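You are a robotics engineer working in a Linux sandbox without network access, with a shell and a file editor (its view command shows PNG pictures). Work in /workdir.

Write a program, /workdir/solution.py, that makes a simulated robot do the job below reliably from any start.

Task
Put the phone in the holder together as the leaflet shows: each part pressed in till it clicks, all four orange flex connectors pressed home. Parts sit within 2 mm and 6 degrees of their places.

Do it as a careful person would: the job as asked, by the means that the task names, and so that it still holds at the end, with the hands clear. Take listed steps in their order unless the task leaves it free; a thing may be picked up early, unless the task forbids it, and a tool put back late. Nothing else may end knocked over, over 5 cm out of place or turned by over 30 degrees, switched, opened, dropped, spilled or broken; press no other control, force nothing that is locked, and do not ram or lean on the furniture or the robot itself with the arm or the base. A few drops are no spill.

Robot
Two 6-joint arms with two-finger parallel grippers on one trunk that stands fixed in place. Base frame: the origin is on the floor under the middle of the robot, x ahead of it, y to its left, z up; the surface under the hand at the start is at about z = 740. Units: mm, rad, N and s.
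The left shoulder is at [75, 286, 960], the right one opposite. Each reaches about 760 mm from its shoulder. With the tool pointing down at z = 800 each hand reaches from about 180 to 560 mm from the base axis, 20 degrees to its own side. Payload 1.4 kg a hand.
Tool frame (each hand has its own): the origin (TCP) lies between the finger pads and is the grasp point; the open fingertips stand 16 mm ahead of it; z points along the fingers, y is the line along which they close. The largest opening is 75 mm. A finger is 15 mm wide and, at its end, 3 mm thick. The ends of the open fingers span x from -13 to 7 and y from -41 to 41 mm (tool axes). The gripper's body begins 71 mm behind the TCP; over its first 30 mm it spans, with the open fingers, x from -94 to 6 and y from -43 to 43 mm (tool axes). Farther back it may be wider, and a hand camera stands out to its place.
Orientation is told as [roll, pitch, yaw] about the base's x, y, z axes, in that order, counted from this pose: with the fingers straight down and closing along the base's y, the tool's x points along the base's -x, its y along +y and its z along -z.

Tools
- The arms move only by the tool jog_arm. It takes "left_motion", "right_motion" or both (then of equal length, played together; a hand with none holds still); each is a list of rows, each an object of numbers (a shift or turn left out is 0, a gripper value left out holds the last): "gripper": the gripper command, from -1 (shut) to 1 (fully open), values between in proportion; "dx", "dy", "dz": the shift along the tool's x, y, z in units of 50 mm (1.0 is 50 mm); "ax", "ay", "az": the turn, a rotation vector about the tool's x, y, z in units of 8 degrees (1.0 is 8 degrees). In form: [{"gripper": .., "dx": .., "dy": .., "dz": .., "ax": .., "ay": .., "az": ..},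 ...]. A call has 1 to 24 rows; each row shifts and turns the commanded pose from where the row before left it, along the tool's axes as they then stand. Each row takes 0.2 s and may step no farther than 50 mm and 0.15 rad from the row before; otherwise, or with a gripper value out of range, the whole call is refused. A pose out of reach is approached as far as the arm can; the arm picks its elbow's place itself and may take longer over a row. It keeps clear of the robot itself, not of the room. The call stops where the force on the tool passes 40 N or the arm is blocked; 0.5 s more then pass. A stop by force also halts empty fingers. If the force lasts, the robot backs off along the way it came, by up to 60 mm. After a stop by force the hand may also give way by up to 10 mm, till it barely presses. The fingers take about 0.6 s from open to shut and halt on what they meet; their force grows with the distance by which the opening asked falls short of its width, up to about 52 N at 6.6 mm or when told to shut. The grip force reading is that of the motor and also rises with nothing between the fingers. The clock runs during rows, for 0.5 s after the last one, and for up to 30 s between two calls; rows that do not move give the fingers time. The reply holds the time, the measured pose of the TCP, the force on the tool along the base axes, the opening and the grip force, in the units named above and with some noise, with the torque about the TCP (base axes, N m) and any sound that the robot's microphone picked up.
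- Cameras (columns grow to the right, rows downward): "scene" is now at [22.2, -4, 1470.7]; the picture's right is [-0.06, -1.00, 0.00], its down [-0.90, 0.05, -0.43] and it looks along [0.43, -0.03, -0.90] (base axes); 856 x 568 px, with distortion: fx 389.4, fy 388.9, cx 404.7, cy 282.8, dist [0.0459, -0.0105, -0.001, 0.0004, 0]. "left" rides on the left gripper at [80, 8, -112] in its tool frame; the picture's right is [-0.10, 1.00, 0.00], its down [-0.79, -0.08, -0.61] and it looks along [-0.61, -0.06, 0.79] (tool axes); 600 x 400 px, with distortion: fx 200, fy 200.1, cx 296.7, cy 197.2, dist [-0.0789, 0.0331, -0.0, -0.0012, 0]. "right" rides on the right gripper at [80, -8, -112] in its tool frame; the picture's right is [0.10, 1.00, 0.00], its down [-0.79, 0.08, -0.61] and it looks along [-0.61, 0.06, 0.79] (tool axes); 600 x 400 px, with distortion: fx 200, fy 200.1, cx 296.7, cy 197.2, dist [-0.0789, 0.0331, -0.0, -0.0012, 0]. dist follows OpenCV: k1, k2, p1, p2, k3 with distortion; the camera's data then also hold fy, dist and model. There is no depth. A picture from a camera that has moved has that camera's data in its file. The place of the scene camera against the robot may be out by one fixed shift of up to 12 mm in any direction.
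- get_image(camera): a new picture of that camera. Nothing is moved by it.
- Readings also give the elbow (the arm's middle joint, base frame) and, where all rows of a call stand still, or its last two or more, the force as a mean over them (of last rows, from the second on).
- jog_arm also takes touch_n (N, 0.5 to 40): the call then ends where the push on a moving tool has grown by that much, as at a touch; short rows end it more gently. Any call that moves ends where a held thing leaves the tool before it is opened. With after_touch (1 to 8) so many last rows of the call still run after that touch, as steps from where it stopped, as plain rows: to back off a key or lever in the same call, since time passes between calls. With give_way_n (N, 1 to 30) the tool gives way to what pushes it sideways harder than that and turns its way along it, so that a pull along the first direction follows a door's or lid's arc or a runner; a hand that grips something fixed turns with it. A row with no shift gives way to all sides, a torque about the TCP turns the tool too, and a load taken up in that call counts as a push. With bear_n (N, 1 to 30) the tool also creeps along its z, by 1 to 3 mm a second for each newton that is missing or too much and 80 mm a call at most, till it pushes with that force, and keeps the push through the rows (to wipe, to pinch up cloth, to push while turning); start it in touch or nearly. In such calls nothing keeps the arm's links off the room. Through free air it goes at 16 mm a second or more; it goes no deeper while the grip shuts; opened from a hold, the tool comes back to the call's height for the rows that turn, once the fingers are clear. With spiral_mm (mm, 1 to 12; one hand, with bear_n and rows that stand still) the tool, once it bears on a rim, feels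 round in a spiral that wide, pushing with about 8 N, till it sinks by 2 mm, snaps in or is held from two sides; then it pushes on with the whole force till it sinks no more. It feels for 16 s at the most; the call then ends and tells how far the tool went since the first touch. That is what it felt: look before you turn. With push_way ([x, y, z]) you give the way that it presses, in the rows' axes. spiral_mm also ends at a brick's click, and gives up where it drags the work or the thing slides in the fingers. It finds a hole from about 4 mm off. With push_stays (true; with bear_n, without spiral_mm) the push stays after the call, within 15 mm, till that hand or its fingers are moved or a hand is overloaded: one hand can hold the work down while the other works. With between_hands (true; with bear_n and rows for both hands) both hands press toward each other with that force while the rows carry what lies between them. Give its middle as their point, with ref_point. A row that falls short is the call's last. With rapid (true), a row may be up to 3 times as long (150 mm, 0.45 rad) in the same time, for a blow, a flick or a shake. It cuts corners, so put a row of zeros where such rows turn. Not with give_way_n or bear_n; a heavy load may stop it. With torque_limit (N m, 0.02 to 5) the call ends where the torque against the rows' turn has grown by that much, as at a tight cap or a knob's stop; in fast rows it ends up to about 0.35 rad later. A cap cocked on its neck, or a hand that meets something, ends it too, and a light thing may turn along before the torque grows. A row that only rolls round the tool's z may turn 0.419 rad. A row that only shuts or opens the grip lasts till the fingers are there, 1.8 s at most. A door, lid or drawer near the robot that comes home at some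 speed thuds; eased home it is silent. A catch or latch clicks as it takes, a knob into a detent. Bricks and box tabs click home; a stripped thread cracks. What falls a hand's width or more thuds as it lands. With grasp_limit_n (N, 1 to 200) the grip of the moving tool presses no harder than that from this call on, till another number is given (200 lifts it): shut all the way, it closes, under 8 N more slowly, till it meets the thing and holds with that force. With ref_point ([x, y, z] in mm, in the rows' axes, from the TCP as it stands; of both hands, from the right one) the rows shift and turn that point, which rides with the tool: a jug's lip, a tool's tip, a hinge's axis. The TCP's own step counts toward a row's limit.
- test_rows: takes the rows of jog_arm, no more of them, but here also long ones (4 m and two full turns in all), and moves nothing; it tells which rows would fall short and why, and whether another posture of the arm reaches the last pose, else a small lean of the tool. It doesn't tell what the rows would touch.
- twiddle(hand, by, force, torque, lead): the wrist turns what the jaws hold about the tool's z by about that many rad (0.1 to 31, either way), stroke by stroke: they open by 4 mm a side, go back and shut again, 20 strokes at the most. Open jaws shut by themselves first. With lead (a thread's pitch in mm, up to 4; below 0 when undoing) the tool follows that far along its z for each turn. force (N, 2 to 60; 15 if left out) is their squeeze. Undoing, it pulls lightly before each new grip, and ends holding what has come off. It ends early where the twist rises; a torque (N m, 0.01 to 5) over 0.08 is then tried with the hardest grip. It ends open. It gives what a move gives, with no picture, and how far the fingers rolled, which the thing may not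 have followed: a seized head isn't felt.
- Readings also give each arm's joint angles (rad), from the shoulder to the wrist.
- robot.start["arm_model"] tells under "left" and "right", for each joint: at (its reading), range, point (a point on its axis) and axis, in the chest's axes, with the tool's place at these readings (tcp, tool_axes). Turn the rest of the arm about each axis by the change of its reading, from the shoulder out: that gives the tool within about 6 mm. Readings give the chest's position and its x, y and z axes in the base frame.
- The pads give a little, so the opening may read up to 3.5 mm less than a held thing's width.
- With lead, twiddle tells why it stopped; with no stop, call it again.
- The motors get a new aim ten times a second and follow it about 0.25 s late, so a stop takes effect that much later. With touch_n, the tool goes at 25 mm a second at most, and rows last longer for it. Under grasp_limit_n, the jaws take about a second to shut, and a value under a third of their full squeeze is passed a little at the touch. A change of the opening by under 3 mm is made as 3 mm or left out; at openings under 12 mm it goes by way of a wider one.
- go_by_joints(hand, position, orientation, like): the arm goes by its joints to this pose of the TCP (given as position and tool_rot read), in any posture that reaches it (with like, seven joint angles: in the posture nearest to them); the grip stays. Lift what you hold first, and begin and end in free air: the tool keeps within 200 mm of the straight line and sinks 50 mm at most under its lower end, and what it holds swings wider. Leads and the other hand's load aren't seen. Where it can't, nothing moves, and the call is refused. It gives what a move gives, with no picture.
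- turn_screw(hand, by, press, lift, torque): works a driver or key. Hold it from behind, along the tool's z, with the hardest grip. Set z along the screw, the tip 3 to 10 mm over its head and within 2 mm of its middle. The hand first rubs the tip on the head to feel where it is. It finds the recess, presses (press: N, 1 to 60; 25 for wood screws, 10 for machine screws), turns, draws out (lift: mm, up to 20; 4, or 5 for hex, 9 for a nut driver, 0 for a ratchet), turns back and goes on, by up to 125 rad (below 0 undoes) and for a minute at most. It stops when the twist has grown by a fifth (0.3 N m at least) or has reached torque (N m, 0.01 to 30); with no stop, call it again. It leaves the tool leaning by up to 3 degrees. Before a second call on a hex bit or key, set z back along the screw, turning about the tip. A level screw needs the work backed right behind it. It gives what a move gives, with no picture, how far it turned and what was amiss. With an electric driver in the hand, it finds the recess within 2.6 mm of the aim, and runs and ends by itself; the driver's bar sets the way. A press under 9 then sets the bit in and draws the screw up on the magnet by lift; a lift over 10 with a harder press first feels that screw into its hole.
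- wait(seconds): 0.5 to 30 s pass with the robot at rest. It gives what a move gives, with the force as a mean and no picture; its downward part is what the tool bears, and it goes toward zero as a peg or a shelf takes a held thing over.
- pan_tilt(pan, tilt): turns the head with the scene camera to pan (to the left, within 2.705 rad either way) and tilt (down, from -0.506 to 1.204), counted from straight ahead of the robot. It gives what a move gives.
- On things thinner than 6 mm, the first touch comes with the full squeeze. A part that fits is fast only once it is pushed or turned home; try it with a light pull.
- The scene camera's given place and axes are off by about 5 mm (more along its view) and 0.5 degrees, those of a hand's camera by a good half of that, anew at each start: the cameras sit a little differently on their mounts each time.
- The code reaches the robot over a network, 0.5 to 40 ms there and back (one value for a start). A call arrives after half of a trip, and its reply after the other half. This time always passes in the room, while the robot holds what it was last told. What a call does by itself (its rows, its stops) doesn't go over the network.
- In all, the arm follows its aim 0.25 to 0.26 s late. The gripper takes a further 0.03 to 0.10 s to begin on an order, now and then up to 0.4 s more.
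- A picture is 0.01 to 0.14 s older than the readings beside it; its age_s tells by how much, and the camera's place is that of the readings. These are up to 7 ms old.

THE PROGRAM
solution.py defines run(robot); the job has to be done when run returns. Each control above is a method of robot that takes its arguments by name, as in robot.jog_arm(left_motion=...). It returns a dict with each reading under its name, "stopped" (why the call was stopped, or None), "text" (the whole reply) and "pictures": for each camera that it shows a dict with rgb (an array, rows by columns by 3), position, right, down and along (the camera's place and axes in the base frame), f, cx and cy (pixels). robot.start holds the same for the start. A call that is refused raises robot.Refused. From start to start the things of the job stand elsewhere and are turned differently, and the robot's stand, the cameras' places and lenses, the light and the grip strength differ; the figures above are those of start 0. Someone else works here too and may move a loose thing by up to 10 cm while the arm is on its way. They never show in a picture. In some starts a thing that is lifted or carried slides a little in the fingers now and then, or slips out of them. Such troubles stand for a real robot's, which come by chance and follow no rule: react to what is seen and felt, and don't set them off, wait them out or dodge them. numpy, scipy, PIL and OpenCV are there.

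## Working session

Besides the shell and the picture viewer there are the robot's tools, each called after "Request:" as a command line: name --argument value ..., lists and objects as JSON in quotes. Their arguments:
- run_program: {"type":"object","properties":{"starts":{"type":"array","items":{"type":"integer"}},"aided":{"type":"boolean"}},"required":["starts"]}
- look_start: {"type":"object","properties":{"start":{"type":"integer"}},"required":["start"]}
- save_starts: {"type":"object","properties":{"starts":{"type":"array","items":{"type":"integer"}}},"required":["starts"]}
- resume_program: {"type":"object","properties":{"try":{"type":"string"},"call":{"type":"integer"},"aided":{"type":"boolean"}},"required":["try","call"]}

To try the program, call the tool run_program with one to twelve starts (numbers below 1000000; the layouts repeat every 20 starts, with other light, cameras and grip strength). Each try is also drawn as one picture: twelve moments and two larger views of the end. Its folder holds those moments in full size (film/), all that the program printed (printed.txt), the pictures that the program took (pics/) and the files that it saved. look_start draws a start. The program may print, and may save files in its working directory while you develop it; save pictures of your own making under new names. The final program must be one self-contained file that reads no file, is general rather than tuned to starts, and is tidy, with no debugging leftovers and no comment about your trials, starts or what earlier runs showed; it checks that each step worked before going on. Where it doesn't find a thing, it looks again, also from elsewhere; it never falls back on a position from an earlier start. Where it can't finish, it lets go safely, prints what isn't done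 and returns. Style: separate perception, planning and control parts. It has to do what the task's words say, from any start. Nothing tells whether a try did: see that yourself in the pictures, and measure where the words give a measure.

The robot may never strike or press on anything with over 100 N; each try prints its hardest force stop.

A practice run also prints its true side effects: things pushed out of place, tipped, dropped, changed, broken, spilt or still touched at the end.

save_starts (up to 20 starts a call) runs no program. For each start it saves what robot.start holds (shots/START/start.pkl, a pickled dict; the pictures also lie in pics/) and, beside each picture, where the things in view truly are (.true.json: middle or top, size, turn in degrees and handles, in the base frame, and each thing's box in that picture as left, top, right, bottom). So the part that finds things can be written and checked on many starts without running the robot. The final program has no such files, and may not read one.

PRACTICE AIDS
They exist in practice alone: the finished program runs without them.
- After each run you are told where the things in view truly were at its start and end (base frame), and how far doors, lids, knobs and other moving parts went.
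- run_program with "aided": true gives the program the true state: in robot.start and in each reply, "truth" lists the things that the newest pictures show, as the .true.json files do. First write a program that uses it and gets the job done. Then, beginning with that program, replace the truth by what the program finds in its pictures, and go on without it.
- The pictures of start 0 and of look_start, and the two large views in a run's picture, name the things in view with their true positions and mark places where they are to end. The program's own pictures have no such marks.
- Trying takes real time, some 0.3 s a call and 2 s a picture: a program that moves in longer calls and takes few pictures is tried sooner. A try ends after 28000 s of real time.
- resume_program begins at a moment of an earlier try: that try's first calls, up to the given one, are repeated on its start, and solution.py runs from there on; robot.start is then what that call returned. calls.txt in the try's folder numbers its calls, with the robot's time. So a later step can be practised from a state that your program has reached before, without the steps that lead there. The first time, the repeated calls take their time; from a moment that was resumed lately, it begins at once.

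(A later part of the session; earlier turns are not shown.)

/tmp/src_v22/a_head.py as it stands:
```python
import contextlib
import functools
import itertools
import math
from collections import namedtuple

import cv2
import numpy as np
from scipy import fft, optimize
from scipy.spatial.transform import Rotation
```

```bash
cd /workdir && cat src/a_head.py src/a_model.py src/a_place.py src/e_world.py
```

```text
import contextlib
import functools
import itertools
import math
import re
from collections import namedtuple

import cv2
import numpy as np
from scipy import fft, optimize
from scipy.spatial.transform import Rotation

# ---------------------------------------------------------------------------
# What the things look like (mm).  The workplace frame has its origin on the
# table under the middle of the phone; x points away from the robot, y left.
# ---------------------------------------------------------------------------

PALETTE = dict(
    sheet=(85, 130, 172), line=(103, 149, 191), mat=(83, 156, 147), post=(92, 171, 161), plate=(162, 163, 168),
    yellow=(230, 185, 65), navy=(68, 79, 102), dark=(57, 57, 59), floor=(183, 180, 180), pale=(162, 162, 182),
    grey=(73, 73, 76), lilac=(179, 141, 219), orange=(205, 115, 40), tan=(175, 155, 122), white=(218, 208, 206),
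    steel=(162, 158, 154), metal=(205, 204, 202), black=(33, 34, 35), lens=(36, 36, 40), red=(199, 78, 72),
    blue=(72, 106, 178), pcb=(57, 97, 74), ivory=(240, 232, 200), olive=(175, 155, 100), gold=(205, 170, 87),
    tin=(228, 227, 227), copper=(224, 140, 92), brass=(196, 167, 80), spot=(130, 118, 98), print=(150, 152, 155),
    faint=(82, 84, 88), label=(205, 206, 210), coal=(78, 80, 83), ash=(112, 115, 120), tape=(160, 128, 72),
    finger=(42, 44, 44), pad=(66, 70, 68))
SHINY = {"metal", "tin", "copper", "brass"}     # these look dull or bright with the angle of view
SIDE_SHADE = dict(plate=0.7, mat=0.55, dark=0.6, steel=0.5, navy=0.5)     # else 0.36


def block(colour, x, y, length, width, z0, z1, radius=0, wall=0):
    """A slab given by its middle and its size."""
    return colour, x - length / 2, x + length / 2, y - width / 2, y + width / 2, z0, z1, radius, wall


def disc(colour, x, y, diameter, z0, z1):
    return block(colour, x, y, diameter, diameter, z0, z1, diameter)


def corners(x, y):
    return [(x, y), (-x, y), (-x, -y), (x, -y)]


def shield(colour, length, width):
    return [block(colour, 0, 0, length, width, 0, 2)] + [
        block("spot", x, y, 1, 1, 2, 2) for x, y in corners(length / 2 - 2, width / 2 - 2)]


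def board(colour, length, width, x, y):
    return [block(colour, 0, 0, length, width, 0, BOARD)] + [
        disc(shade, *corner, size, BOARD, BOARD)
        for corner in corners(x, y) for shade, size in (("ivory", 3.6), ("lens", 1.8))]


def plate(length, width, radius):
    """Corners of a plate whose two corners on the +y side (radius < 0: -y side) are round."""
    size, angles = abs(radius), np.linspace(0, math.pi / 2, 5)
    arc = np.c_[length / 2 - size + size * np.cos(angles), width / 2 - size + size * np.sin(angles)]
    rim = np.r_[arc, arc[::-1] * (-1, 1), [(-length / 2, -width / 2), (length / 2, -width / 2)]]
    return rim * np.sign(radius)


def fence(x, y, length, width):
    return block("steel", x, y, length + 1.9, width + 1.9, BOARD, BOARD + 1.2, 0, 0.5)


def socket(x, y, length):
    return [block("gold", x, y, length, 2.8, BOARD, BOARD + 1.1),
            block("lens", x, y, length, 0.9, BOARD + 1.1, BOARD + 1.1)]


MAT, POST, FLOOR, BOARD = 3.0, 9.9, 16.9, 1.2
SHAPES = {
    "light sensor": [block("red", 0, 0, 9, 6, 0, 3), disc("lens", 2, 0, 2.2, 3, 3),
                     disc("lens", -2, 0, 2.2, 3, 3)],
    "selfie camera": [block("dark", 0, 0, 6, 6, 0, 2.6), disc("metal", 0, 0, 5.3, 2.6, 3.3),
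                      disc("lens", 0, 0, 3, 3.3, 3.3)],
    "earpiece": [block("metal", 0, 0, 13, 6, 0, 3.1), block("grey", 0, 0, 9.2, 3.1, 3.1, 3.1)],
    "logic board": board("pcb", 58, 37, 26.4, 15.9) + [
        fence(21.7, 7.05, 10, 16), fence(0.5, 6, 20, 18), fence(-20.3, 9.9, 12, 12),
        fence(-21.7, -8.45, 8, 8),
        block("gold", -20.3, 9.9, 9.6, 9.6, BOARD, BOARD), block("gold", -21.7, -8.45, 6.7, 6.7, BOARD, BOARD),
        block("dark", 21.5, 9.25, 6.7, 7.8, BOARD, 1.8), block("dark", 20.6, 2.1, 3.5, 3.3, BOARD, 1.8),
        block("dark", 0.5, 8.5, 13.7, 8.8, BOARD, 1.8), block("dark", -1.4, 0.45, 7.6, 3.5, BOARD, 1.8),
        *socket(22, -13.05, 7.6), *socket(4.6, -13.05, 15.6), *socket(-10.1, -13.05, 5.6)],
    "tin shield": shield("tin", 10, 16),
    "copper shield": shield("copper", 20, 18),
    "wide-angle camera": [block("blue", 0, 0, 8, 8, 0, 3.3), disc("dark", 0, 0, 6.4, 3.3, 4.1),
                          disc("lens", 0, 0, 4.4, 4.1, 4.1)],
    "main camera": [block("metal", 0, 0, 12, 12, 0, 3.6), disc("dark", 0, 0, 9.4, 3.6, 4.3),
                    disc("lens", 0, 0, 6, 4.3, 4.3)],
    "port board": board("blue", 26, 27, 10, 11) + [
        fence(0, 0.15, 15, 9), block("dark", 0, 1.5, 10.6, 4.5, BOARD, 1.6),
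        block("dark", -1.5, -2.7, 5.7, 2, BOARD, 1.6), *socket(0, 9.1, 9.7),
        block("metal", 0, -10.05, 8.2, 6.6, BOARD, 3.6)],
    "brass shield": shield("brass", 15, 9),
    "vibration motor": [disc("metal", 0, 0, 10, 0, 3), disc("grey", 0, 0, 7.2, 3, 3)],
    "earphone jack": [block("ivory", 0, 0, 6, 12, 0, 4)] + [
        block("olive", 0, y, 4.6, 1.1, 4, 4) for y in (-3.4, 0, 3.4)],
    "loudspeaker": [block("dark", 0, 0, 15, 23, 0, 3.6), block("metal", 0, 0, 10.2, 14.6, 3.6, 3.6),
                    block("grey", 0, 0, 5.8, 10, 3.6, 3.6)],
    "pouch battery": [block("dark", 0, 0, 58, 76, 0, 5), block("yellow", 0, 36, 55, 4, 5, 5),
                      block("print", 20, 16.75, 5, 31.5, 5, 5), block("faint", 10, 7.75, 3.5, 49.5, 5, 5),
                      block("print", -1.25, 9.25, 6.5, 46.5, 5, 5), block("faint", -18, 14.25, 15, 36.5, 5, 5),
                      block("label", -18.5, -22.75, 12, 22.5, 5, 5)],
    "speaker cover": [("coal", plate(74, 34, -10), 0, 1), block("ash", 8.5, 3.9, 30, 18.6, 1, 1),
                      block("tape", 31.8, 1.75, 3, 21.1, 1, 1), block("tape", -8.85, -13.3, 30.3, 3, 1, 1)],
    "camera cover": [("coal", plate(74, 52, 10).clip((x0, y0), (x1, y1)), 0, 1) for x0, x1, y0, y1 in (
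        (-13, 37, -26, 26), (-37, -27, -26, 26), (-27, -13, 12, 26), (-27, -13, -26, -18.5))] + [
        block("ash", 9.3, -4.05, 30.2, 35.5, 1, 1), block("tape", 32.65, -2, 3.3, 38, 1, 1),
        block("tape", -6.5, 21.8, 31, 3, 1, 1)]}

# The leaflet's order.  For each part: what it sits on, its seat there (x, y, z), and in how
# many turns about its upright axis it looks and fits the same.
STEPS = [
    ("light sensor", None, (-19, 75.75, FLOOR), 2), ("selfie camera", None, (0, 75.75, FLOOR), 4),
    ("earpiece", None, (20.1, 75.75, FLOOR), 2), ("logic board", None, (0, 51.4, FLOOR), 1),
    ("tin shield", "logic board", (21.7, 7.05, BOARD), 2), ("copper shield", "logic board", (0.5, 6, BOARD), 2),
    ("wide-angle camera", "logic board", (-21.7, -8.45, BOARD), 4),
    ("main camera", "logic board", (-20.3, 9.9, BOARD), 4), ("port board", None, (0, -65.9, FLOOR), 1),
    ("brass shield", "port board", (0, 0.15, BOARD), 2), ("vibration motor", None, (27.35, -58.3, FLOOR), 4),
    ("earphone jack", None, (21.57, -72.25, FLOOR), 2), ("loudspeaker", None, (-24.5, -64.6, FLOOR), 2),
    ("pouch battery", None, (0, -8.5, FLOOR), 1), ("speaker cover", None, (0, -65, 21), 1),
    ("camera cover", None, (0, 56.7, 21), 1)]

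ROUND = {"vibration motor"}
FAINT = {"selfie camera"}       # its corners do not show against the dark frame

# Flex connectors: what they hang on, their hinge there (x, y, z, turn), width and open angle.
CONNECTORS = [("display connector", None, (4.4, 30.7, 19.5, 0), 16, 2.09),
              ("fingerprint connector", None, (-10.1, 30.7, 19.5, 0), 6, 2.09),
              ("port connector", None, (-0.2, -48.8, 20.2, math.pi), 10, 2.09),
              ("battery connector", "pouch battery", (21.5, 38.5, 3, 0), 8, 1.66)]
FLAP_LENGTH, PLUG_AT = 10.6, 7.5

ORDER = [name for name, *_ in STEPS[:13] + CONNECTORS[:3] + STEPS[13:14] + CONNECTORS[3:] + STEPS[14:]]

# A finger from its tip up, in tool axes: x and z of its near and far edge, then how far its
# inner face and the outer side of its near and far edge stand off the opening.
FINGER = np.array([(6, 16.1, -4.5, 16, 0.1, 2.6, 2.6), (5.8, -9.6, -18.9, 1.8, 0.3, 7.7, 6),
                   (5.7, -27.4, -37.7, -20, 1.5, 15, 11), (5.3, -48.5, -60, -40, 2.8, 24.2, 16)])
SHUT_OVERLAP = 2.25

# The holder with the phone's frame in it, and the two mats.
HOLDER = [
    block("plate", 0, 0, 111, 203.2, MAT, 13.6),
    *(block("yellow", x, y, 7.4, 13.2, 13.6, 18.2) for x, y in corners(41.05, 58)),
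    *(block("yellow", 0, y, 27.5, 7.3, 13.6, 18.2) for y in (86, -86)),
    block("navy", 0, 0, 73.5, 163.7, 13.6, 19.7, 9.45, 1.3),
    block("dark", 0, 0, 71.2, 161.4, FLOOR, FLOOR, 8.5),
    *((colour, *extent, FLOOR, FLOOR) for colour, *extent in (
        ("floor", -30.1, 30.1, -50.8, 71), ("pale", -12.1, 11.9, 46.4, 66.2), ("grey", -27.3, -15.5, 55.4, 67.2),
        ("dark", 17.4, 27.1, -43.2, 24.9), ("dark", -27.2, -19.6, -43.2, 24.9),
        ("lilac", 15.4, 25.1, -14.2, -8.2), ("lilac", 15.4, 25.1, -40.3, -34.4), ("lilac", -27.3, -17.6, -14.2, -8.2),
        ("orange", [(12.3, 30.1), (-3.3, 30.1), (-3.3, -20.1), (4.7, -20.1), (12.3, -8)]),
        ("orange", [(4.7, -14.8), (-3.3, -14.8), (-4.8, -22.1), (-4.8, -47.4), (4.7, -47.4)]),
        ("orange", -13.1, -7.4, 12.2, 30.1), ("white", 0.9, 11.2, 3.7, 14))),
    *(block("steel", x, 11.4, 0.7, 117, FLOOR, 18.7) for x in (30.35, -30.35)),
    block("steel", 0, 70.9, 59.5, 0.4, FLOOR, 18.7), block("steel", 0, 31.05, 59.5, 2.5, FLOOR, 19.3),
    block("steel", 0, -49.15, 59.5, 2.6, FLOOR, 18.7), block("steel", 33.3, 5.3, 0.6, 112, FLOOR, 17.3),
    *(block("steel", *extent, FLOOR, 18.2, radius, 0.47) for *extent, radius in (
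        (20, 75.75, 14.9, 8.7, 0), (0, 75.75, 8.4, 8.7, 0), (-19.05, 75.75, 11, 8.7, 0),
        (27.35, -58.3, 12, 12.4, 6), (21.5, -72.2, 8.6, 14, 0), (-24.55, -64.4, 17.1, 25.4, 0))),
    *(block("black", x, -66.5, 1.1, 28.1, FLOOR, 17.3) for x in (14, -14))]
MATS = [block("mat", -20.2, y, 249.1, 199, 0, MAT) for y in (224.9, -224.9)]
GRID = ([block("line", 50 * k - 10.3, 0, 0.8, 900, 0, 0) for k in range(-4, 4)]
        + [block("line", -40, 50 * k - 10.3, 400, 0.8, 0, 0) for k in range(-8, 10)])
WORKPLACE = (-190, 115, -385, 385)

# The mats have a post for each part, 0.7 times its size: x, y and turn in degrees.
POSTS = {
    "light sensor": (-115, 275, 5), "selfie camera": (-115, 155, 8), "earpiece": (-115, 215, -6),
    "logic board": (45, 170, -4), "tin shield": (-62, 225, -7), "copper shield": (-62, 160, 6),
    "wide-angle camera": (-12, 225, -5), "main camera": (-62, 290, 9.5), "camera cover": (52, 280, 3),
    "port board": (-112, -163, 5), "brass shield": (-112, -230, -7), "vibration motor": (-112, -287, 0),
    "earphone jack": (-55, -240, 8), "loudspeaker": (-55, -167, -6), "pouch battery": (42, -183, 3),
    "speaker cover": (42, -287, -4)}

TABLE = 740.0                                   # the table's height in the robot's base frame
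LEVER = np.array([1, 1, 1, 150, 150, 150])      # weighs a twist's turn against its shift
# ---------------------------------------------------------------------------
# Perception: the workplace as known so far
# ---------------------------------------------------------------------------

USABLE_ROWS = 224
FLAT = np.eye(6)[[0, 1, 5]]


class Part:
    """A loose part.  Its pose is that of the middle of its underside, None while unknown."""

    def __init__(self, name, base, seat, turns):
        self.name, self.base, self.seat_on_base, self.turns = name, base, pose(seat), turns
        self.mesh, self.dull_mesh = Mesh(SHAPES[name]), Mesh(SHAPES[name], 0.5)
        self.round, self.faint = name in ROUND, name in FAINT
        high = self.mesh.quads.max((0, 1))
        self.size = high * (2, 2, 1)
        self.small = self.size[:2].max() < 24
        self.flank = SHAPES[name][0][-1 if len(SHAPES[name][0]) == 4 else 6]
        self.box = np.array([(x, y, z) for x, y in corners(*high[:2]) for z in (0, high[2])])
        x, y, turn = POSTS[name]
        self.post = flat_pose(x, y, POST, math.radians(turn))
        self.post_outline = apply(self.post, 0.7 * self.box[::2])[:, :2]
        grid = np.array(list(itertools.product(np.linspace(-1, 1, 21), repeat=2)))
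        grid = grid[np.linalg.norm(grid, axis=1) < (1.01 if self.round else 2)]
        self.underside = np.c_[grid * high[:2], np.zeros(len(grid))]
        self.pose, self.views, self.last_seen = None, [], None
        self.mishaps, self.presses = [], []     # the tool's poses at the grips that failed, and at all presses
        self.surveyed = self.done = False

    @property
    def seat(self):
        return self.base.pose @ self.seat_on_base if self.base else self.seat_on_base

    def lose(self, near=None):
        """Forget where the part is; near tells where to look first."""
        self.pose, self.views, self.last_seen = None, [], None if near is None else near[:2]

    def settle_in(self):
        """Note that the part has clicked home."""
        at = self.pose if self.pose is not None and self.over_seat else self.seat
        self.pose, self.done = flat_pose(*at[:2, 3], self.seat[2, 3], yaw_of(at)), True

    def ruled_out(self, at):
        """Whether the fingers have tried there time and again, and found nothing."""
        return sum(np.linalg.norm((tip_of(failed) - at[:3, 3])[:2]) < 10 for failed in self.mishaps) >= 3

    @property
    def over_seat(self):
        return np.linalg.norm((self.pose - self.seat)[:3, 3]) < 4


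class Connector:
    """A flap that swings about the x axis of its hinge and lies along +y when home."""

    def __init__(self, name, base, hinge, width, angle):
        self.name, self.base, self.hinge_on_base, self.angle = name, base, flat_pose(*hinge), angle
        self.width, self.done = width, False
        self.mesh = Mesh([block("orange", 0, FLAP_LENGTH / 2, width, FLAP_LENGTH, 0.3, 0.6),
                          block("tan", 0, FLAP_LENGTH - 2.1, width, 4.2, 0.6, 0.8),
                          block("black", 0, PLUG_AT, width - 2, 1.4, -0.8, 0.3)])

    @property
    def hinge(self):
        return self.base.pose @ self.hinge_on_base if self.base else self.hinge_on_base

    def body(self, base_pose=np.eye(4)):
        return Body(self.mesh, base_pose @ self.hinge_on_base @ pose(axes=rotation((self.angle, 0, 0))))


class World:
    """The fixed things, the parts and the connectors."""

    def __init__(self):
        self.parts = {}
        for name, base, seat, turns in STEPS:
            self.parts[name] = Part(name, self.parts.get(base), seat, turns)
        posts = [("post", part.post_outline, MAT, POST) for part in self.parts.values()]
        self.fixed = Body(Mesh(HOLDER + MATS + GRID + posts), pose())
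        self.connectors = {name: Connector(name, self.parts.get(base), *rest) for name, base, *rest in CONNECTORS}

    def bodies_of(self, part, at, dull=False):
        flaps = [flap.body(at) for flap in self.connectors.values() if flap.base is part]
        return [Body(part.dull_mesh if dull else part.mesh, at)] + flaps

    def bodies(self, without=None):
        bodies = [self.fixed] + [flap.body() for flap in self.connectors.values() if flap.base is None]
        for part in self.parts.values():
            if part.pose is not None and part is not without:
                bodies += self.bodies_of(part, part.pose)
        return bodies


class Relief:
    """The height of everything known, on a grid over the workplace."""

    SCALE, CORNER, SIZE = 2.0, np.array([-260.0, -440.0]), (1760, 920)

    def __init__(self, bodies):
        quads = np.concatenate([apply(body.pose, body.mesh.quads[body.mesh.normals @ body.pose[2, :3] > 1e-6])
                                for body in bodies])
        tops, outlines = quads[:, :, 2].max(1), np.int32((quads[:, :, :2] - self.CORNER) * self.SCALE * 16)
        self.heights = {0: np.zeros(self.SIZE, np.float32)}
        for k in np.argsort(tops):
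            cv2.fillConvexPoly(self.heights[0], outlines[k], float(tops[k]), cv2.LINE_8, 4)

    def under(self, points, margin=0):
        """The greatest height within margin of each point."""
        if margin not in self.heights:
            size = 2 * round(margin * self.SCALE) + 1
            round_patch = cv2.getStructuringElement(cv2.MORPH_ELLIPSE, (size, size))
            self.heights[margin] = cv2.dilate(self.heights[0], round_patch)
        cells = np.rint((points[..., :2] - self.CORNER) * self.SCALE).astype(int)
        return self.heights[margin][cells[..., 1].clip(0, self.SIZE[0] - 1), cells[..., 0].clip(0, self.SIZE[1] - 1)]

    def rise_needed(self, points, margin=1.0):
        """How far the points must go up to be clear of everything."""
        return float((self.under(points, margin) - points[:, 2]).max())


def snapshot(arm):
    """A view from the hand's camera, at the pose that the arm's calibration expects."""
    picture = arm.robot.get_image(camera=arm.side)["pictures"][arm.side]
    arm.read_pose = camera_of(picture) @ inverse(arm.given_mount)
    arm.joints = arm.kinematics.solve(arm.read_pose, arm.joints)[0]
    view = View(*straighten(picture, USABLE_ROWS, arm.blur), arm.tool @ arm.mount,
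                finger_faces(arm.opening or -SHUT_OVERLAP, arm.mount))
    view.opening = arm.opening or -SHUT_OVERLAP
    return view


def locate_camera(arm, world, view, held=()):
    """Find the true pose of a view's camera, and teach it to the arm.

    held lists point sets, in tool axes, of what rides with the hand.
    """
    fingers = view.fingers
    view.fingers = fingers + [("finger", apply(inverse(arm.mount), points)) for points in held]
    expected, doubt, slope = arm.calibration.expect(arm.joints, arm.mount)
    view.camera = expected
    rough = np.sqrt(np.diag(doubt)[:3].max()) > 4
    information = track(view, world.bodies(), 4 * doubt, (8, 4, 2, 1) if rough else (4, 2, 1))
    noise = 2 * np.linalg.inv(information + np.diag(LEVER ** 2) * 1e-4) + np.diag((0.03 / LEVER) ** 2)
    view.fingers, view.surprise = fingers, twist_between(expected, view.camera)
    arm.calibration.learn(slope, view.surprise, noise)


def fit_mount(arm, views, bodies):
    """Find how the camera sits on the hand, and its blur, from the fingers in these views."""
    window = (176, 152, 424, 212)
    for soften, rounds in ((3.0, 4), (1.2, 3), (0.0, 5)):
        def residuals(twist):
            for view in views:
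                view.fingers = finger_faces(view.opening, nudged(arm.given_mount, twist))
                yield view.seen(window, soften), view.drawn(window, bodies, soften=soften)[0], crop(view.valid, window), 5 + 2 * soften
        twist = fit(lambda twist: list(residuals(twist)), twist_between(arm.given_mount, arm.mount),
                    (0.4 + soften / 3) / LEVER, np.r_[[2.5] * 3, [0.004] * 3], rounds, np.zeros(6))[0]
        remount(arm, nudged(arm.given_mount, twist))

    def misfit(blur):
        for view in views:
            view.lens.blur = blur
        return sum((compare(*pair)[0] ** 2).sum() for pair in residuals(twist))
    arm.blur = min(np.arange(0.4, 2.0, 0.1), key=misfit)


def remount(arm, mount):
    """Take a better pose of the camera on the hand, keeping what was learnt of the camera."""
    arm.calibration.state[30:] += arm.mount[:3, 3] - mount[:3, 3]
    arm.mount = mount


def fit_part(world, part, start, views, basis=FLAT, spread=(2, 2, 0.1), softenings=(1.5, 0.0)):
    """A part's pose fitted to views, from start on, along the twists in basis (its own axes)."""
    others = world.bodies(part)
    if part.round or part.faint and start[2, 3] > FLOOR - 1:
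        basis, spread = basis[basis[:, 5] == 0], np.array(spread)[basis[:, 5] == 0]
    reach = np.linalg.norm(part.size) / 2
    steps = 0.3 / (np.linalg.norm(basis[:, :3], axis=1) + reach * np.linalg.norm(basis[:, 3:], axis=1))
    values = np.zeros(len(basis))

    def posed(values):
        return start @ nudged(pose(), values @ basis)

    for soften in softenings:
        frames = []
        for view in views:
            window = view.window(apply(posed(values), part.box), 6 + 2 * soften)
            if window:
                frames.append((view, window, view.seen(window, soften)))

        def residuals(values):
            return [(seen, view.drawn(window, others, world.bodies_of(part, posed(values)), soften)[0],
                     crop(view.valid, window), 4 + 2 * soften) for view, window, seen in frames]
        values = fit(residuals, values, steps * (1 + soften), spread, 5, np.zeros(len(basis)))[0]
    return posed(values)
```

```bash
cd /workdir && cat src/g_plan.py dev/x2.py
```

```text
# ---------------------------------------------------------------------------
# Planning
# ---------------------------------------------------------------------------

LEANS = (0.0, 0.15, 0.3, 0.45, 0.6, -0.15, -0.3, -0.45, -0.6)
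CLEARANCES = ((9, 2.5, 0), (6, 2.5, 0.6), (6, 1.5, 1.6), (4, 1, 3))    # room in the jaws, room round them, cost
CATCH = 1.2           # a part rests this far above its seat till it is pressed
SEAT_SHIFT, SEAT_TURN = 1.6, 0.08       # how well a part must lie to be pressed
PART_GAP, FINGER_GAP = 1.0, 1.8         # the least room under a part and under a finger when letting go
OTHER_WAY_ROUND = 3.0   # the cost of seating a part in another turn than the nearest
MISHAP_COST = 1.5       # the cost of a grip like one that has failed
RELAY_COST = 5.0        # the cost of putting a part down to grip it anew
MAT_END, LEAFLET_SLOPE = 90.0, 0.65     # the hand keeps off the leaflet, which stands behind the mats
HAND_CORNERS = np.array([(x, y, z) for x, z in ((-94, -71), (-60, -40), (-4.5, 16), (95, -95), (6, 16))
                         for y in (-45, 45)], float)

BODY_FRONT, BODY_TOP = 192.0, 872.0     # the hand and its camera keep off the robot's own stand
CAMERA_AT = (80, 0, -112)

Grasp = namedtuple("Grasp", "hold width opening cost at_end")
Transfer = namedtuple("Transfer", "arm grasp target cost")


@functools.lru_cache(maxsize=None)
def finger_points(narrow, wide):
    """Points on the undersides of both fingers between two openings (tool axes)."""
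    profile = np.array([(6.5, -9.6, 7.7), (6.5, TIP, 2.6), (FAR_EDGE, TIP, 2.6), (-18.9, 1.8, 6), (-30, -11, 9)])
    points = []
    for start, end in zip(profile, profile[1:]):
        for x, z, thickness in np.linspace(start, end, 9):
            for y in np.linspace(narrow / 2, wide / 2 + thickness, math.ceil((wide - narrow) / 2 + thickness)):
                points += [(x, y, z), (x, -y, z)]
    return np.array(points)


def least_opening(width):
    return max(width + 4, 13.0)


def release_opening(tool, width, relief):
    """How wide the fingers can open at this pose to let go."""
    roomy = [width + room for room in (7, 10)
             if relief.rise_needed(apply(tool, finger_points(width, width + room)), 1.5) < -FINGER_GAP - 0.7]
    return min(max([least_opening(width), *roomy]), 75.0)


def strain(arm, tool):
    """A cost for bringing the arm to this pose; infinite where it cannot or must not go."""
    hand = apply(tool, HAND_CORNERS)
    if (hand[:, 0] > MAT_END + LEAFLET_SLOPE * hand[:, 2]).any():
        return math.inf
    joints, miss = arm.joints_for(tool, Calibration.MIDDLE)
    room = np.minimum(joints - arm.kinematics.limits[0], arm.kinematics.limits[1] - joints)
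    if miss > 0.1 or room.min() < 0.08 or joints[2] < 0.6:
        return math.inf
    x, _, z = apply(arm.kinematics.forward(joints)[0], [CAMERA_AT, (6, 43, -71), (6, -43, -71)]).T
    if ((x < BODY_FRONT) & (z < BODY_TOP)).any():
        return math.inf
    return 4 * max(0.0, 0.95 - joints[2]) + 4 * max(0.0, 0.25 - room.min()) + 0.5 * max(0.0, joints[0] - 0.7)


def grasp_frame(part, turn, lean, slide, height):
    """The tool's pose in a part's frame: pads centred slide ahead, lowest corner at height."""
    axes = rotation((0, 0, turn)) @ rotation((0, -lean, 0)) @ TOOL_DOWN
    corner = np.array([NEAR_EDGE if lean >= 0 else FAR_EDGE, 0, TIP])
    wedge = min(NEAR_EDGE - FAR_EDGE, (part.flank - max(height, 0)) / max(math.tan(abs(lean)), 1e-3))
    ahead = slide - math.copysign(0.47 * wedge, lean)
    return pose((ahead * math.cos(turn), ahead * math.sin(turn), height) - axes @ corner, axes)


def grip_offsets(part, reach):
    """Where along a part the pads may lie, as shares of its reach, and whether that is its very end."""
    offsets = [] if part.round else [(share, False) for share in (0.3, 0.6) if share * reach <= 8]
    if reach < 12:
        offsets.append((0.6 if part.round else 1 + 1.5 / reach, True))
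    return [(0.0, False)] + [(sign * share, at_end) for share, at_end in offsets for sign in (-1, 1)]


def grasps(part, at, relief):
    """The ways to grip a part that lies at this pose without touching anything else."""
    wanted = min(part.flank - 2.4, 1.5)
    for turn in np.linspace(0, 2 * math.pi, 12 if part.round else 4, endpoint=False):
        along, width = part.size[:2] if abs(math.cos(turn)) > 0.5 else part.size[1::-1]
        for lean, (share, at_end) in itertools.product(LEANS, grip_offsets(part, along / 2)):
            if width > 65 or at_end and lean:
                continue
            tool = at @ grasp_frame(part, turn, lean, share * along / 2, wanted)
            for room, margin, tightness in CLEARANCES:
                opening = max(width + room, 13.0)
                rise = max(0.0, relief.rise_needed(apply(tool, finger_points(width, opening)), margin)) / at[2, 2]
                if wanted + rise <= max(part.flank - 1.8, 0.01):
                    hold = inverse(grasp_frame(part, turn, lean, share * along / 2, wanted + rise))
                    failures = sum(np.linalg.norm(twist_between(tool, failed) * (1, 1, 0, 30, 30, 30)) < 6
                                   for failed in part.mishaps)
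                    cost = (2.5 * abs(lean) + 0.5 * (lean < 0) + 1.2 * abs(share) + 2 * at_end + tightness
                            + 6 * abs(tool[2, 1]) + 3 * max(0.0, 0.85 + tool[2, 2]) + MISHAP_COST * failures)
                    yield Grasp(hold, width, opening, cost, at_end)
                    break


def release_pose(target, hold, width, relief):
    """The tool's pose for letting go over target, and how far the part then drops."""
    tool = target @ inverse(hold)
    fingers = apply(tool, finger_points(width, least_opening(width)))
    drop = max(PART_GAP, relief.rise_needed(fingers) + FINGER_GAP)
    return raised(tool, drop), drop


def best_transfer(arms, at, options, targets, relief, favoured=None, bound=math.inf):
    """The cheapest way to take a part from at to one of the targets [(pose, cost)], or None."""
    candidates = []
    for grasp, (target, extra) in itertools.product(options, targets):
        release, drop = release_pose(target, grasp.hold, grasp.width, relief)
        turned = abs(yaw_of(release @ pose(axes=TOOL_DOWN)))
        if turned < 2.6:
            cost = grasp.cost + extra + 0.6 * (drop - PART_GAP) + 0.5 * turned
            candidates += [(cost + 0.6 * (arm is not favoured), arm, grasp, target, release) for arm in arms]
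    best, known = None, {}
    for cost, arm, grasp, target, release in sorted(candidates, key=lambda candidate: candidate[0]):
        if cost >= bound:
            break
        for tool in (at @ inverse(grasp.hold), release):
            key = (arm.side, tool[:3, :3].round(2).tobytes(), tool is release, target[:2, 3].tobytes())
            if cost < bound:
                cost += known[key] if key in known else known.setdefault(key, strain(arm, tool))
        if cost < bound:
            best, bound = Transfer(arm, grasp, target, cost), cost
    return best


def seat_targets(part, at):
    """The poses from which the part can be pressed home; the least turn from at costs nothing."""
    period, seat = 2 * math.pi / part.turns, raised(part.seat, CATCH)
    nearest = round(wrapped(yaw_of(at) - yaw_of(seat)) / period)
    return [(seat @ flat_pose(0, 0, 0, (nearest + k) * period), OTHER_WAY_ROUND * (k > 0)) for k in range(part.turns)]


def off_seat(part):
    """How far a part lies off its seat, as a share of what is allowed before pressing."""
    off = inverse(part.seat) @ part.pose
    turn = abs(wrapped(yaw_of(off), 2 * math.pi / part.turns))
    swing = turn * np.linalg.norm(part.size[:2]) / 2
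    return max(np.linalg.norm(off[:2, 3]) / SEAT_SHIFT, turn / SEAT_TURN, swing / SEAT_SHIFT)


def can_be_dragged(part):
    """Whether a part lies a little beside its seat, and would slide there under a fingertip."""
    off = (part.pose - part.seat)[:3, 3]
    return abs(off[2]) < 4 and 1.0 < np.linalg.norm(off[:2]) < min(7.0, 0.45 * part.size[:2].min())


def resting_places(world, part):
    """Free places where the part can be put down between two grips."""
    relief = Relief(world.bodies(part))
    radius = np.linalg.norm(part.size[:2]) / 2
    if part.flank < 1.5:
        spots = [(*other.post[:3, 3], 0.0) for other in world.parts.values()
                 if min(other.size[:2]) > 0.65 * min(part.size[:2])]
        radius += 4
    else:
        spots = [(x, y, 0.0, 0.0) for x in (-72 - radius, -110 - radius) for y in (0, -60, 60)]
        radius += 10
    disc_points = np.array([(r * math.cos(a), r * math.sin(a), 0) for r in np.linspace(0, radius, 12)
                            for a in np.linspace(0, 2 * math.pi, 60)])
    return [flat_pose(*spot) for spot in spots if relief.rise_needed(disc_points + spot[:3], 3) < 0.1]


def plan_transfer(world, arms, part, favoured):
    """How to bring a part to its seat, or else to a place from which it can be brought there."""
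    relief = Relief(world.bodies(part))
    options = list(grasps(part, part.pose, relief))
    doubt = 2 * RELAY_COST * (tilt_of(part.pose) > 0.17)
    targets = [(target, cost + doubt) for target, cost in seat_targets(part, part.pose)]
    best = best_transfer(arms, part.pose, [grasp for grasp in options if not grasp.at_end], targets, relief, favoured)
    if best and best.cost < RELAY_COST + 2:
        return best, relief
    for place in resting_places(world, part):
        for turn in (0.0, 0.6, -0.6, 1.57, -1.57):
            rest = place @ flat_pose(0, 0, 0, turn)
            bound = (best.cost if best else math.inf) - RELAY_COST
            first = best_transfer(arms, part.pose, options, [(raised(rest, 0.3), 0.0)], relief, favoured, bound)
            if first:
                firm = [grasp for grasp in grasps(part, rest, relief) if not grasp.at_end]
                second = best_transfer(arms, rest, firm, seat_targets(part, rest), relief, first.arm, bound - first.cost)
                if second:
                    best = first._replace(cost=first.cost + second.cost + RELAY_COST)
                    break
    if best is None:
        raise Trouble(f"no way was found to grip the {part.name} and bring it to its seat")
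    return best, relief


def pressing_pose(spot, yaw, lean):
    """The tool with the lowest part of its shut fingers on spot."""
    contact = NEAR_EDGE if lean > 0 else FAR_EDGE if lean < 0 else (NEAR_EDGE + FAR_EDGE) / 2
    return tool_pose(spot, yaw, lean) @ pose((-contact, 0, 0))


def plan_press(arms, spot, relief, favoured, yaws=(0.0, 0.5, -0.5, 1.57, -1.57), lean_cost=3.5, failed=()):
    """The arm and the pose with which to press on spot; poses like those that failed are shunned."""
    best = (math.inf, None, None)
    for arm, yaw, lean in itertools.product(arms, yaws, LEANS):
        tool = pressing_pose(spot, yaw, lean)
        cost = lean_cost * abs(lean) + 0.5 * (lean != 0) + 0.5 * (lean < 0) + 0.2 * abs(yaw)
        cost += 0.3 * np.linalg.norm(twist_between(arm.tool, tool)[3:]) if arm is favoured else 0.9
        cost += 3 * max(0.0, relief.rise_needed(apply(tool, finger_points(-SHUT_OVERLAP, -SHUT_OVERLAP))))
        cost += 0.7 * sum(np.linalg.norm(twist_between(other, tool)[3:]) < 0.35 for other in failed)
        if cost < best[0]:
            cost += strain(arm, tool)
            if cost < best[0]:
                best = (cost, arm, tool)
    if best[1] is None:
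        raise Trouble(f"no hand can press at {np.round(spot)}")
    return best[1:]


def viewpoint(arms, spot, favoured, close=False):
    """The arm and the pose from which a hand's camera looks steeply down on spot (x, y, z).

    Leaning the hand ahead brings its camera down for a close look.
    """
    height, leans, sight = (38.0, (0.6, 0.45, 0.3, 0.15, 0.0), -0.75) if close else (47.0, LEANS[:4], -0.385)
    best = (math.inf, None, None)
    for arm, yaw, lean in itertools.product(arms, (0.0, 0.8, -0.8, 1.57, -1.57), leans):
        tool = tool_pose((0, 0, height), yaw, lean)
        camera = tool @ arm.mount
        ray = camera[:3, :3] @ (0, sight, 1)
        tool = shifted(tool, spot - camera[:3, 3] - ray * (spot[2] - camera[2, 3]) / ray[2])
        cost = 4 * abs(lean - leans[0]) + 0.4 * abs(yaw) + 0.6 * (arm is not favoured)
        if cost < best[0]:
            best = min(best, (cost + strain(arm, tool), arm, tool), key=lambda choice: choice[0])
    if best[1] is None:
        raise Trouble(f"no hand can look at {np.round(spot)}")
    return best[1:]


def nearest_reachable(arm, spots, height):
    """The tool's pose over the first of these spots that the arm reaches with ease."""
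    poses = [(tool_pose((*spot, height), lean=lean), 0.3 * k + 6 * lean)
             for k, spot in enumerate(spots) for lean in LEANS[:3]]
    return min(poses, key=lambda choice: choice[1] + strain(arm, choice[0]))[0]
import pickle, time
LOG=[]; PICS=[]; EV=[]
LAYOUTS=[(376,0),(526,100),(376,100),(476,-50),(426,100),(376,150),(426,50),(376,-50),(476,0),(476,100),(476,50)]
def f1(a,n=1):
    if isinstance(a,(np.ndarray,float,np.floating)): return str(np.round(np.asarray(a,float),n).tolist()).replace(', ',' ').replace('.0 ',' ').replace('-0 ','0 ').replace('.0]',']')
    return str(a)
class Spy:
    def __init__(s,r):
        s.r=r; s.start=r.start; s.Refused=r.Refused; s.truth={t['name']:t for t in r.start.get('truth',[])}; s.clock=s.tilt=0; s.fresh=set(); s.origin=(0,0); s.out=open('notes.txt','w')
    def __getattr__(s,n):
        def call(**kw):
            out=getattr(s.r,n)(**kw)
            if n=='get_image':
                s.pic=out['pictures'][kw['camera']]; s.fresh={t['name'] for t in out.get('truth') or []}
                for t in out.get('truth') or []: s.truth[t['name']]=t
                if kw['camera']=='scene' and s.truth and s.origin==(0,0): s.origin=max(LAYOUTS,key=lambda o:sum(np.hypot(t['centre'][0]-o[0]-p[0],t['centre'][1]-o[1]-p[1])<4 for t in s.truth.values() for p in POSTS.values()))
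            for t in out.get('truth') or []:
                if t['name']=='phone frame' and abs(t['tilt']-s.tilt)>0.5: s.tilt=t['tilt']; note('FRAME',t['centre'],t['tilt'],loud=True)
            s.clock=out.get('clock',s.clock)
            LOG.append((n,kw,{k:v for k,v in out.items() if k not in('pictures','text')}))
            if n!='get_image':
                extra=[l for l in out['text'].split('\n') if not l.startswith(('clock','left_','right_','chest','head','truth','left joints','right joints','heard','stops so far'))]
                if extra: note('>>',' | '.join(extra)[:200],loud=True)
                if out.get('heard') and 'snap' not in str(out['heard']): note('HEARD',out['heard'],loud=True)
            return out
        return call
def note(tag,*a,loud=False):
    line=' '.join([f'{SPY.clock:.0f} c{len(LOG)} p{len(PICS)-1}',tag,*map(f1,a)]); SPY.out.write(line+'\n'); SPY.out.flush()
    if loud: print(line[:160])
def tr(name,at=None):
    if name not in SPY.fresh: return 'T?'
    t=SPY.truth[name]; c=np.array(t['centre'],float)-(*SPY.origin,740)
    if at is None: return f"T {c[0]:.0f} {c[1]:.0f} {c[2]:.0f} y{t.get('yaw',-90)+90} t{t.get('tilt')} {t.get('now','')}"
    p=JOB.world.parts[name]; e=c-apply(at,(0,0,p.size[2]/2))
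    return f"T{f1(e)} y{57.3*wrapped(math.radians(t['yaw']+90)-yaw_of(at),2*math.pi/min(p.turns,4)):.0f} t{t['tilt']}/{57.3*tilt_of(at):.0f}"
def wrap(owner,name):
    def deco(f):
        old=getattr(owner,name) if owner else globals()[name]
        new=lambda *a,**k: f(old,*a,**k)
        setattr(owner,name,new) if owner else globals().__setitem__(name,new)
    return deco
@wrap(Job,'look')
def _(old,job,arm,held=(),view=None):
    v=old(job,arm,held,view); W=job.world
    PICS.append(dict(call=len(LOG),side=arm.side,pic=SPY.pic,camera=v.camera,mount=arm.mount,opening=v.opening,blur=arm.blur,joints=arm.joints,surprise=v.surprise,parts={n:p.pose for n,p in W.parts.items()},flaps={n:c.angle for n,c in W.connectors.items()},truth={n:SPY.truth[n] for n in SPY.fresh},tag=TAG[:],hold=HOLD[0] if len(held) else None))
    if len(held): note('held',v.surprise*LEVER,tr(TAG[1],arm.tool@HOLD[0]))
    elif np.abs(v.surprise*LEVER).max()>4 and TAG[0]!='cal': note('surprise',v.surprise*LEVER)
    return v
TAG=['cal','']; HOLD=[None]
@wrap(Job,'calibrate')
def _(old,job,arm):
    h=old(job,arm); note('touch',arm.side,h,arm.force,twist_between(arm.given_mount,arm.mount)*LEVER,arm.blur)
@wrap(Job,'search')
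def _(old,job,part):
    TAG[:]='search',part.name; was={n for n,p in job.world.parts.items() if p.pose is not None}; again=part.surveyed
    old(job,part); note('search',part.name,[n[:5] for n,p in job.world.parts.items() if p.pose is not None and n not in was],part.pose[:3,3],tr(part.name,part.pose),loud=again)
@wrap(None,'confirm')
def _(old,world,part,view):
    before=part.pose; old(world,part,view)
    if part.pose is None: note('GONE',part.name,tr(part.name,before),loud=True)
    else: note('hover',part.name[:8],part.pose[:3,3],twist_between(before,part.pose)[[0,1,2,5]]*(1,1,1,57),f'{evidence(world,part,part.pose,[view])[1]:.2f}',tr(part.name,part.pose))
@wrap(Job,'transfer')
def _(old,job,part):
    TAG[:]='hover',part.name; old(job,part)
@wrap(Job,'pick_up')
def _(old,job,arm,part,grasp):
    n=len(LOG); h=HOLD[0]=old(job,arm,part,grasp); R=grasp.hold
    note('grip',arm.side[0],(h-R)[:3,3],arm.opening,grasp.width,'lean',float(np.arcsin(R[0,2])),'yaw',57*yaw_of(arm.tool@pose(axes=TOOL_DOWN)),'n',len(LOG)-n); TAG[0]='held'; return h
@wrap(Job,'observe')
def _(old,job,arm,part,*expected):
    TAG[0]='put'; old(job,arm,part,*expected); expected=expected[0]; ref=part.seat if np.linalg.norm((expected-part.seat)[:2,3])<10 else expected
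    d=lambda at:np.r_[(at-ref)[:2,3],57.3*wrapped(yaw_of(at)-yaw_of(ref),2*math.pi/part.turns)]
    PICS[-1]['expected']=expected
    if part.pose is None: note('NOT THERE',part.name,d(expected),tr(part.name,ref),loud=True)
    else: note('put',part.name[:8],d(expected),d(part.pose),f'{evidence(job.world,part,part.pose,part.views)[1]:.2f}',tr(part.name,ref),len(part.views),loud=ref is not expected and off_seat(part)>1)
@wrap(Job,'press')
def _(old,job,arm,gap,sway=0):
    n=len(LOG); z=tip_of(arm.tool); old(job,arm,gap,sway); r=job.latched
    if r and TAG[1] in JOB.world.parts:
        p=JOB.world.parts[TAG[1]]
        for t in LOG[-1][2].get('truth') or []:
            if t['name']==TAG[1]: FINAL[TAG[1]]=(np.zeros(3),57.3*wrapped(math.radians(t['yaw']+90),2*math.pi/min(4,p.turns)),t['tilt']-2)
    note('press',TAG[1][:8],r,arm.force,z,tip_of(arm.tool)-z,arm.side[0],f'{tilt_of(arm.tool@pose(axes=TOOL_DOWN)):.2f}','n',len(LOG)-n,loud=sway and (not r or any(len(c[1].get(arm.side+'_motion',()))>8 for c in LOG[n:]))); return r
@wrap(Job,'drag')
def _(old,job,part):
    n=len(LOG); old(job,part); note('drag',part.name,len(LOG)-n,loud=True)
@wrap(Job,'plug_in')
def _(old,job,flap):
    TAG[:]='flap',flap.name; old(job,flap)
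    if flap.base and SPY.truth:
        job.park(job.active); SPY.pan_tilt(pan=0,tilt=0.54); SPY.get_image(camera='scene'); report()
def report():
    for n,p in JOB.world.parts.items():
        if n in SPY.fresh and p.done:
            t=SPY.truth[n]; e=np.array(t['centre'],float)-(*SPY.origin,740)-apply(p.seat,(0,0,p.size[2]/2)); y=57.3*wrapped(math.radians(t['yaw']+90),2*math.pi/min(4,p.turns))
            FINAL[n]=(e,y,t['tilt'])
FINAL={}
@wrap(None,'flap_angle')
def _(old,world,flap,view):
    a=old(world,flap,view); note('flap',flap.name[:8],float(a),tr(flap.name),loud=a>0.2); return a
@wrap(Job,'back_off')
def _(old,job):
    import sys
    if sys.exc_info()[1]: note('TROUBLE',sys.exc_info()[1],loud=True)
    old(job)
_init=Job.__init__
def init(job,robot):
    global JOB; JOB=job; _init(job,robot)
Job.__init__=init
_run=run
def run(robot):
    global SPY; SPY=Spy(robot); t=time.time()
    try:
        _run(SPY)
        SPY.get_image(camera='scene'); W=JOB.world; report()
        if SPY.truth: note('FINAL unseen',[n[:5] for n in W.parts if n not in FINAL],*[f'{n[:5]} {f1(e)} y{y:.0f} t{t}' for n,(e,y,t) in FINAL.items() if np.abs(e).max()>1.3 or abs(y)>2.5 or t>1],loud=True)
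        print('done',sum(p.done for p in W.parts.values()),sum(c.done for c in W.connectors.values()),'clock',round(SPY.clock),'calls',len(LOG),'pics',len(PICS),'real',round(time.time()-t),'cpu',round(time.process_time()))
    finally:
        LOG.append(('origin',{},{'origin':SPY.origin})); pickle.dump((LOG,PICS),open('log.pkl','wb'))
```

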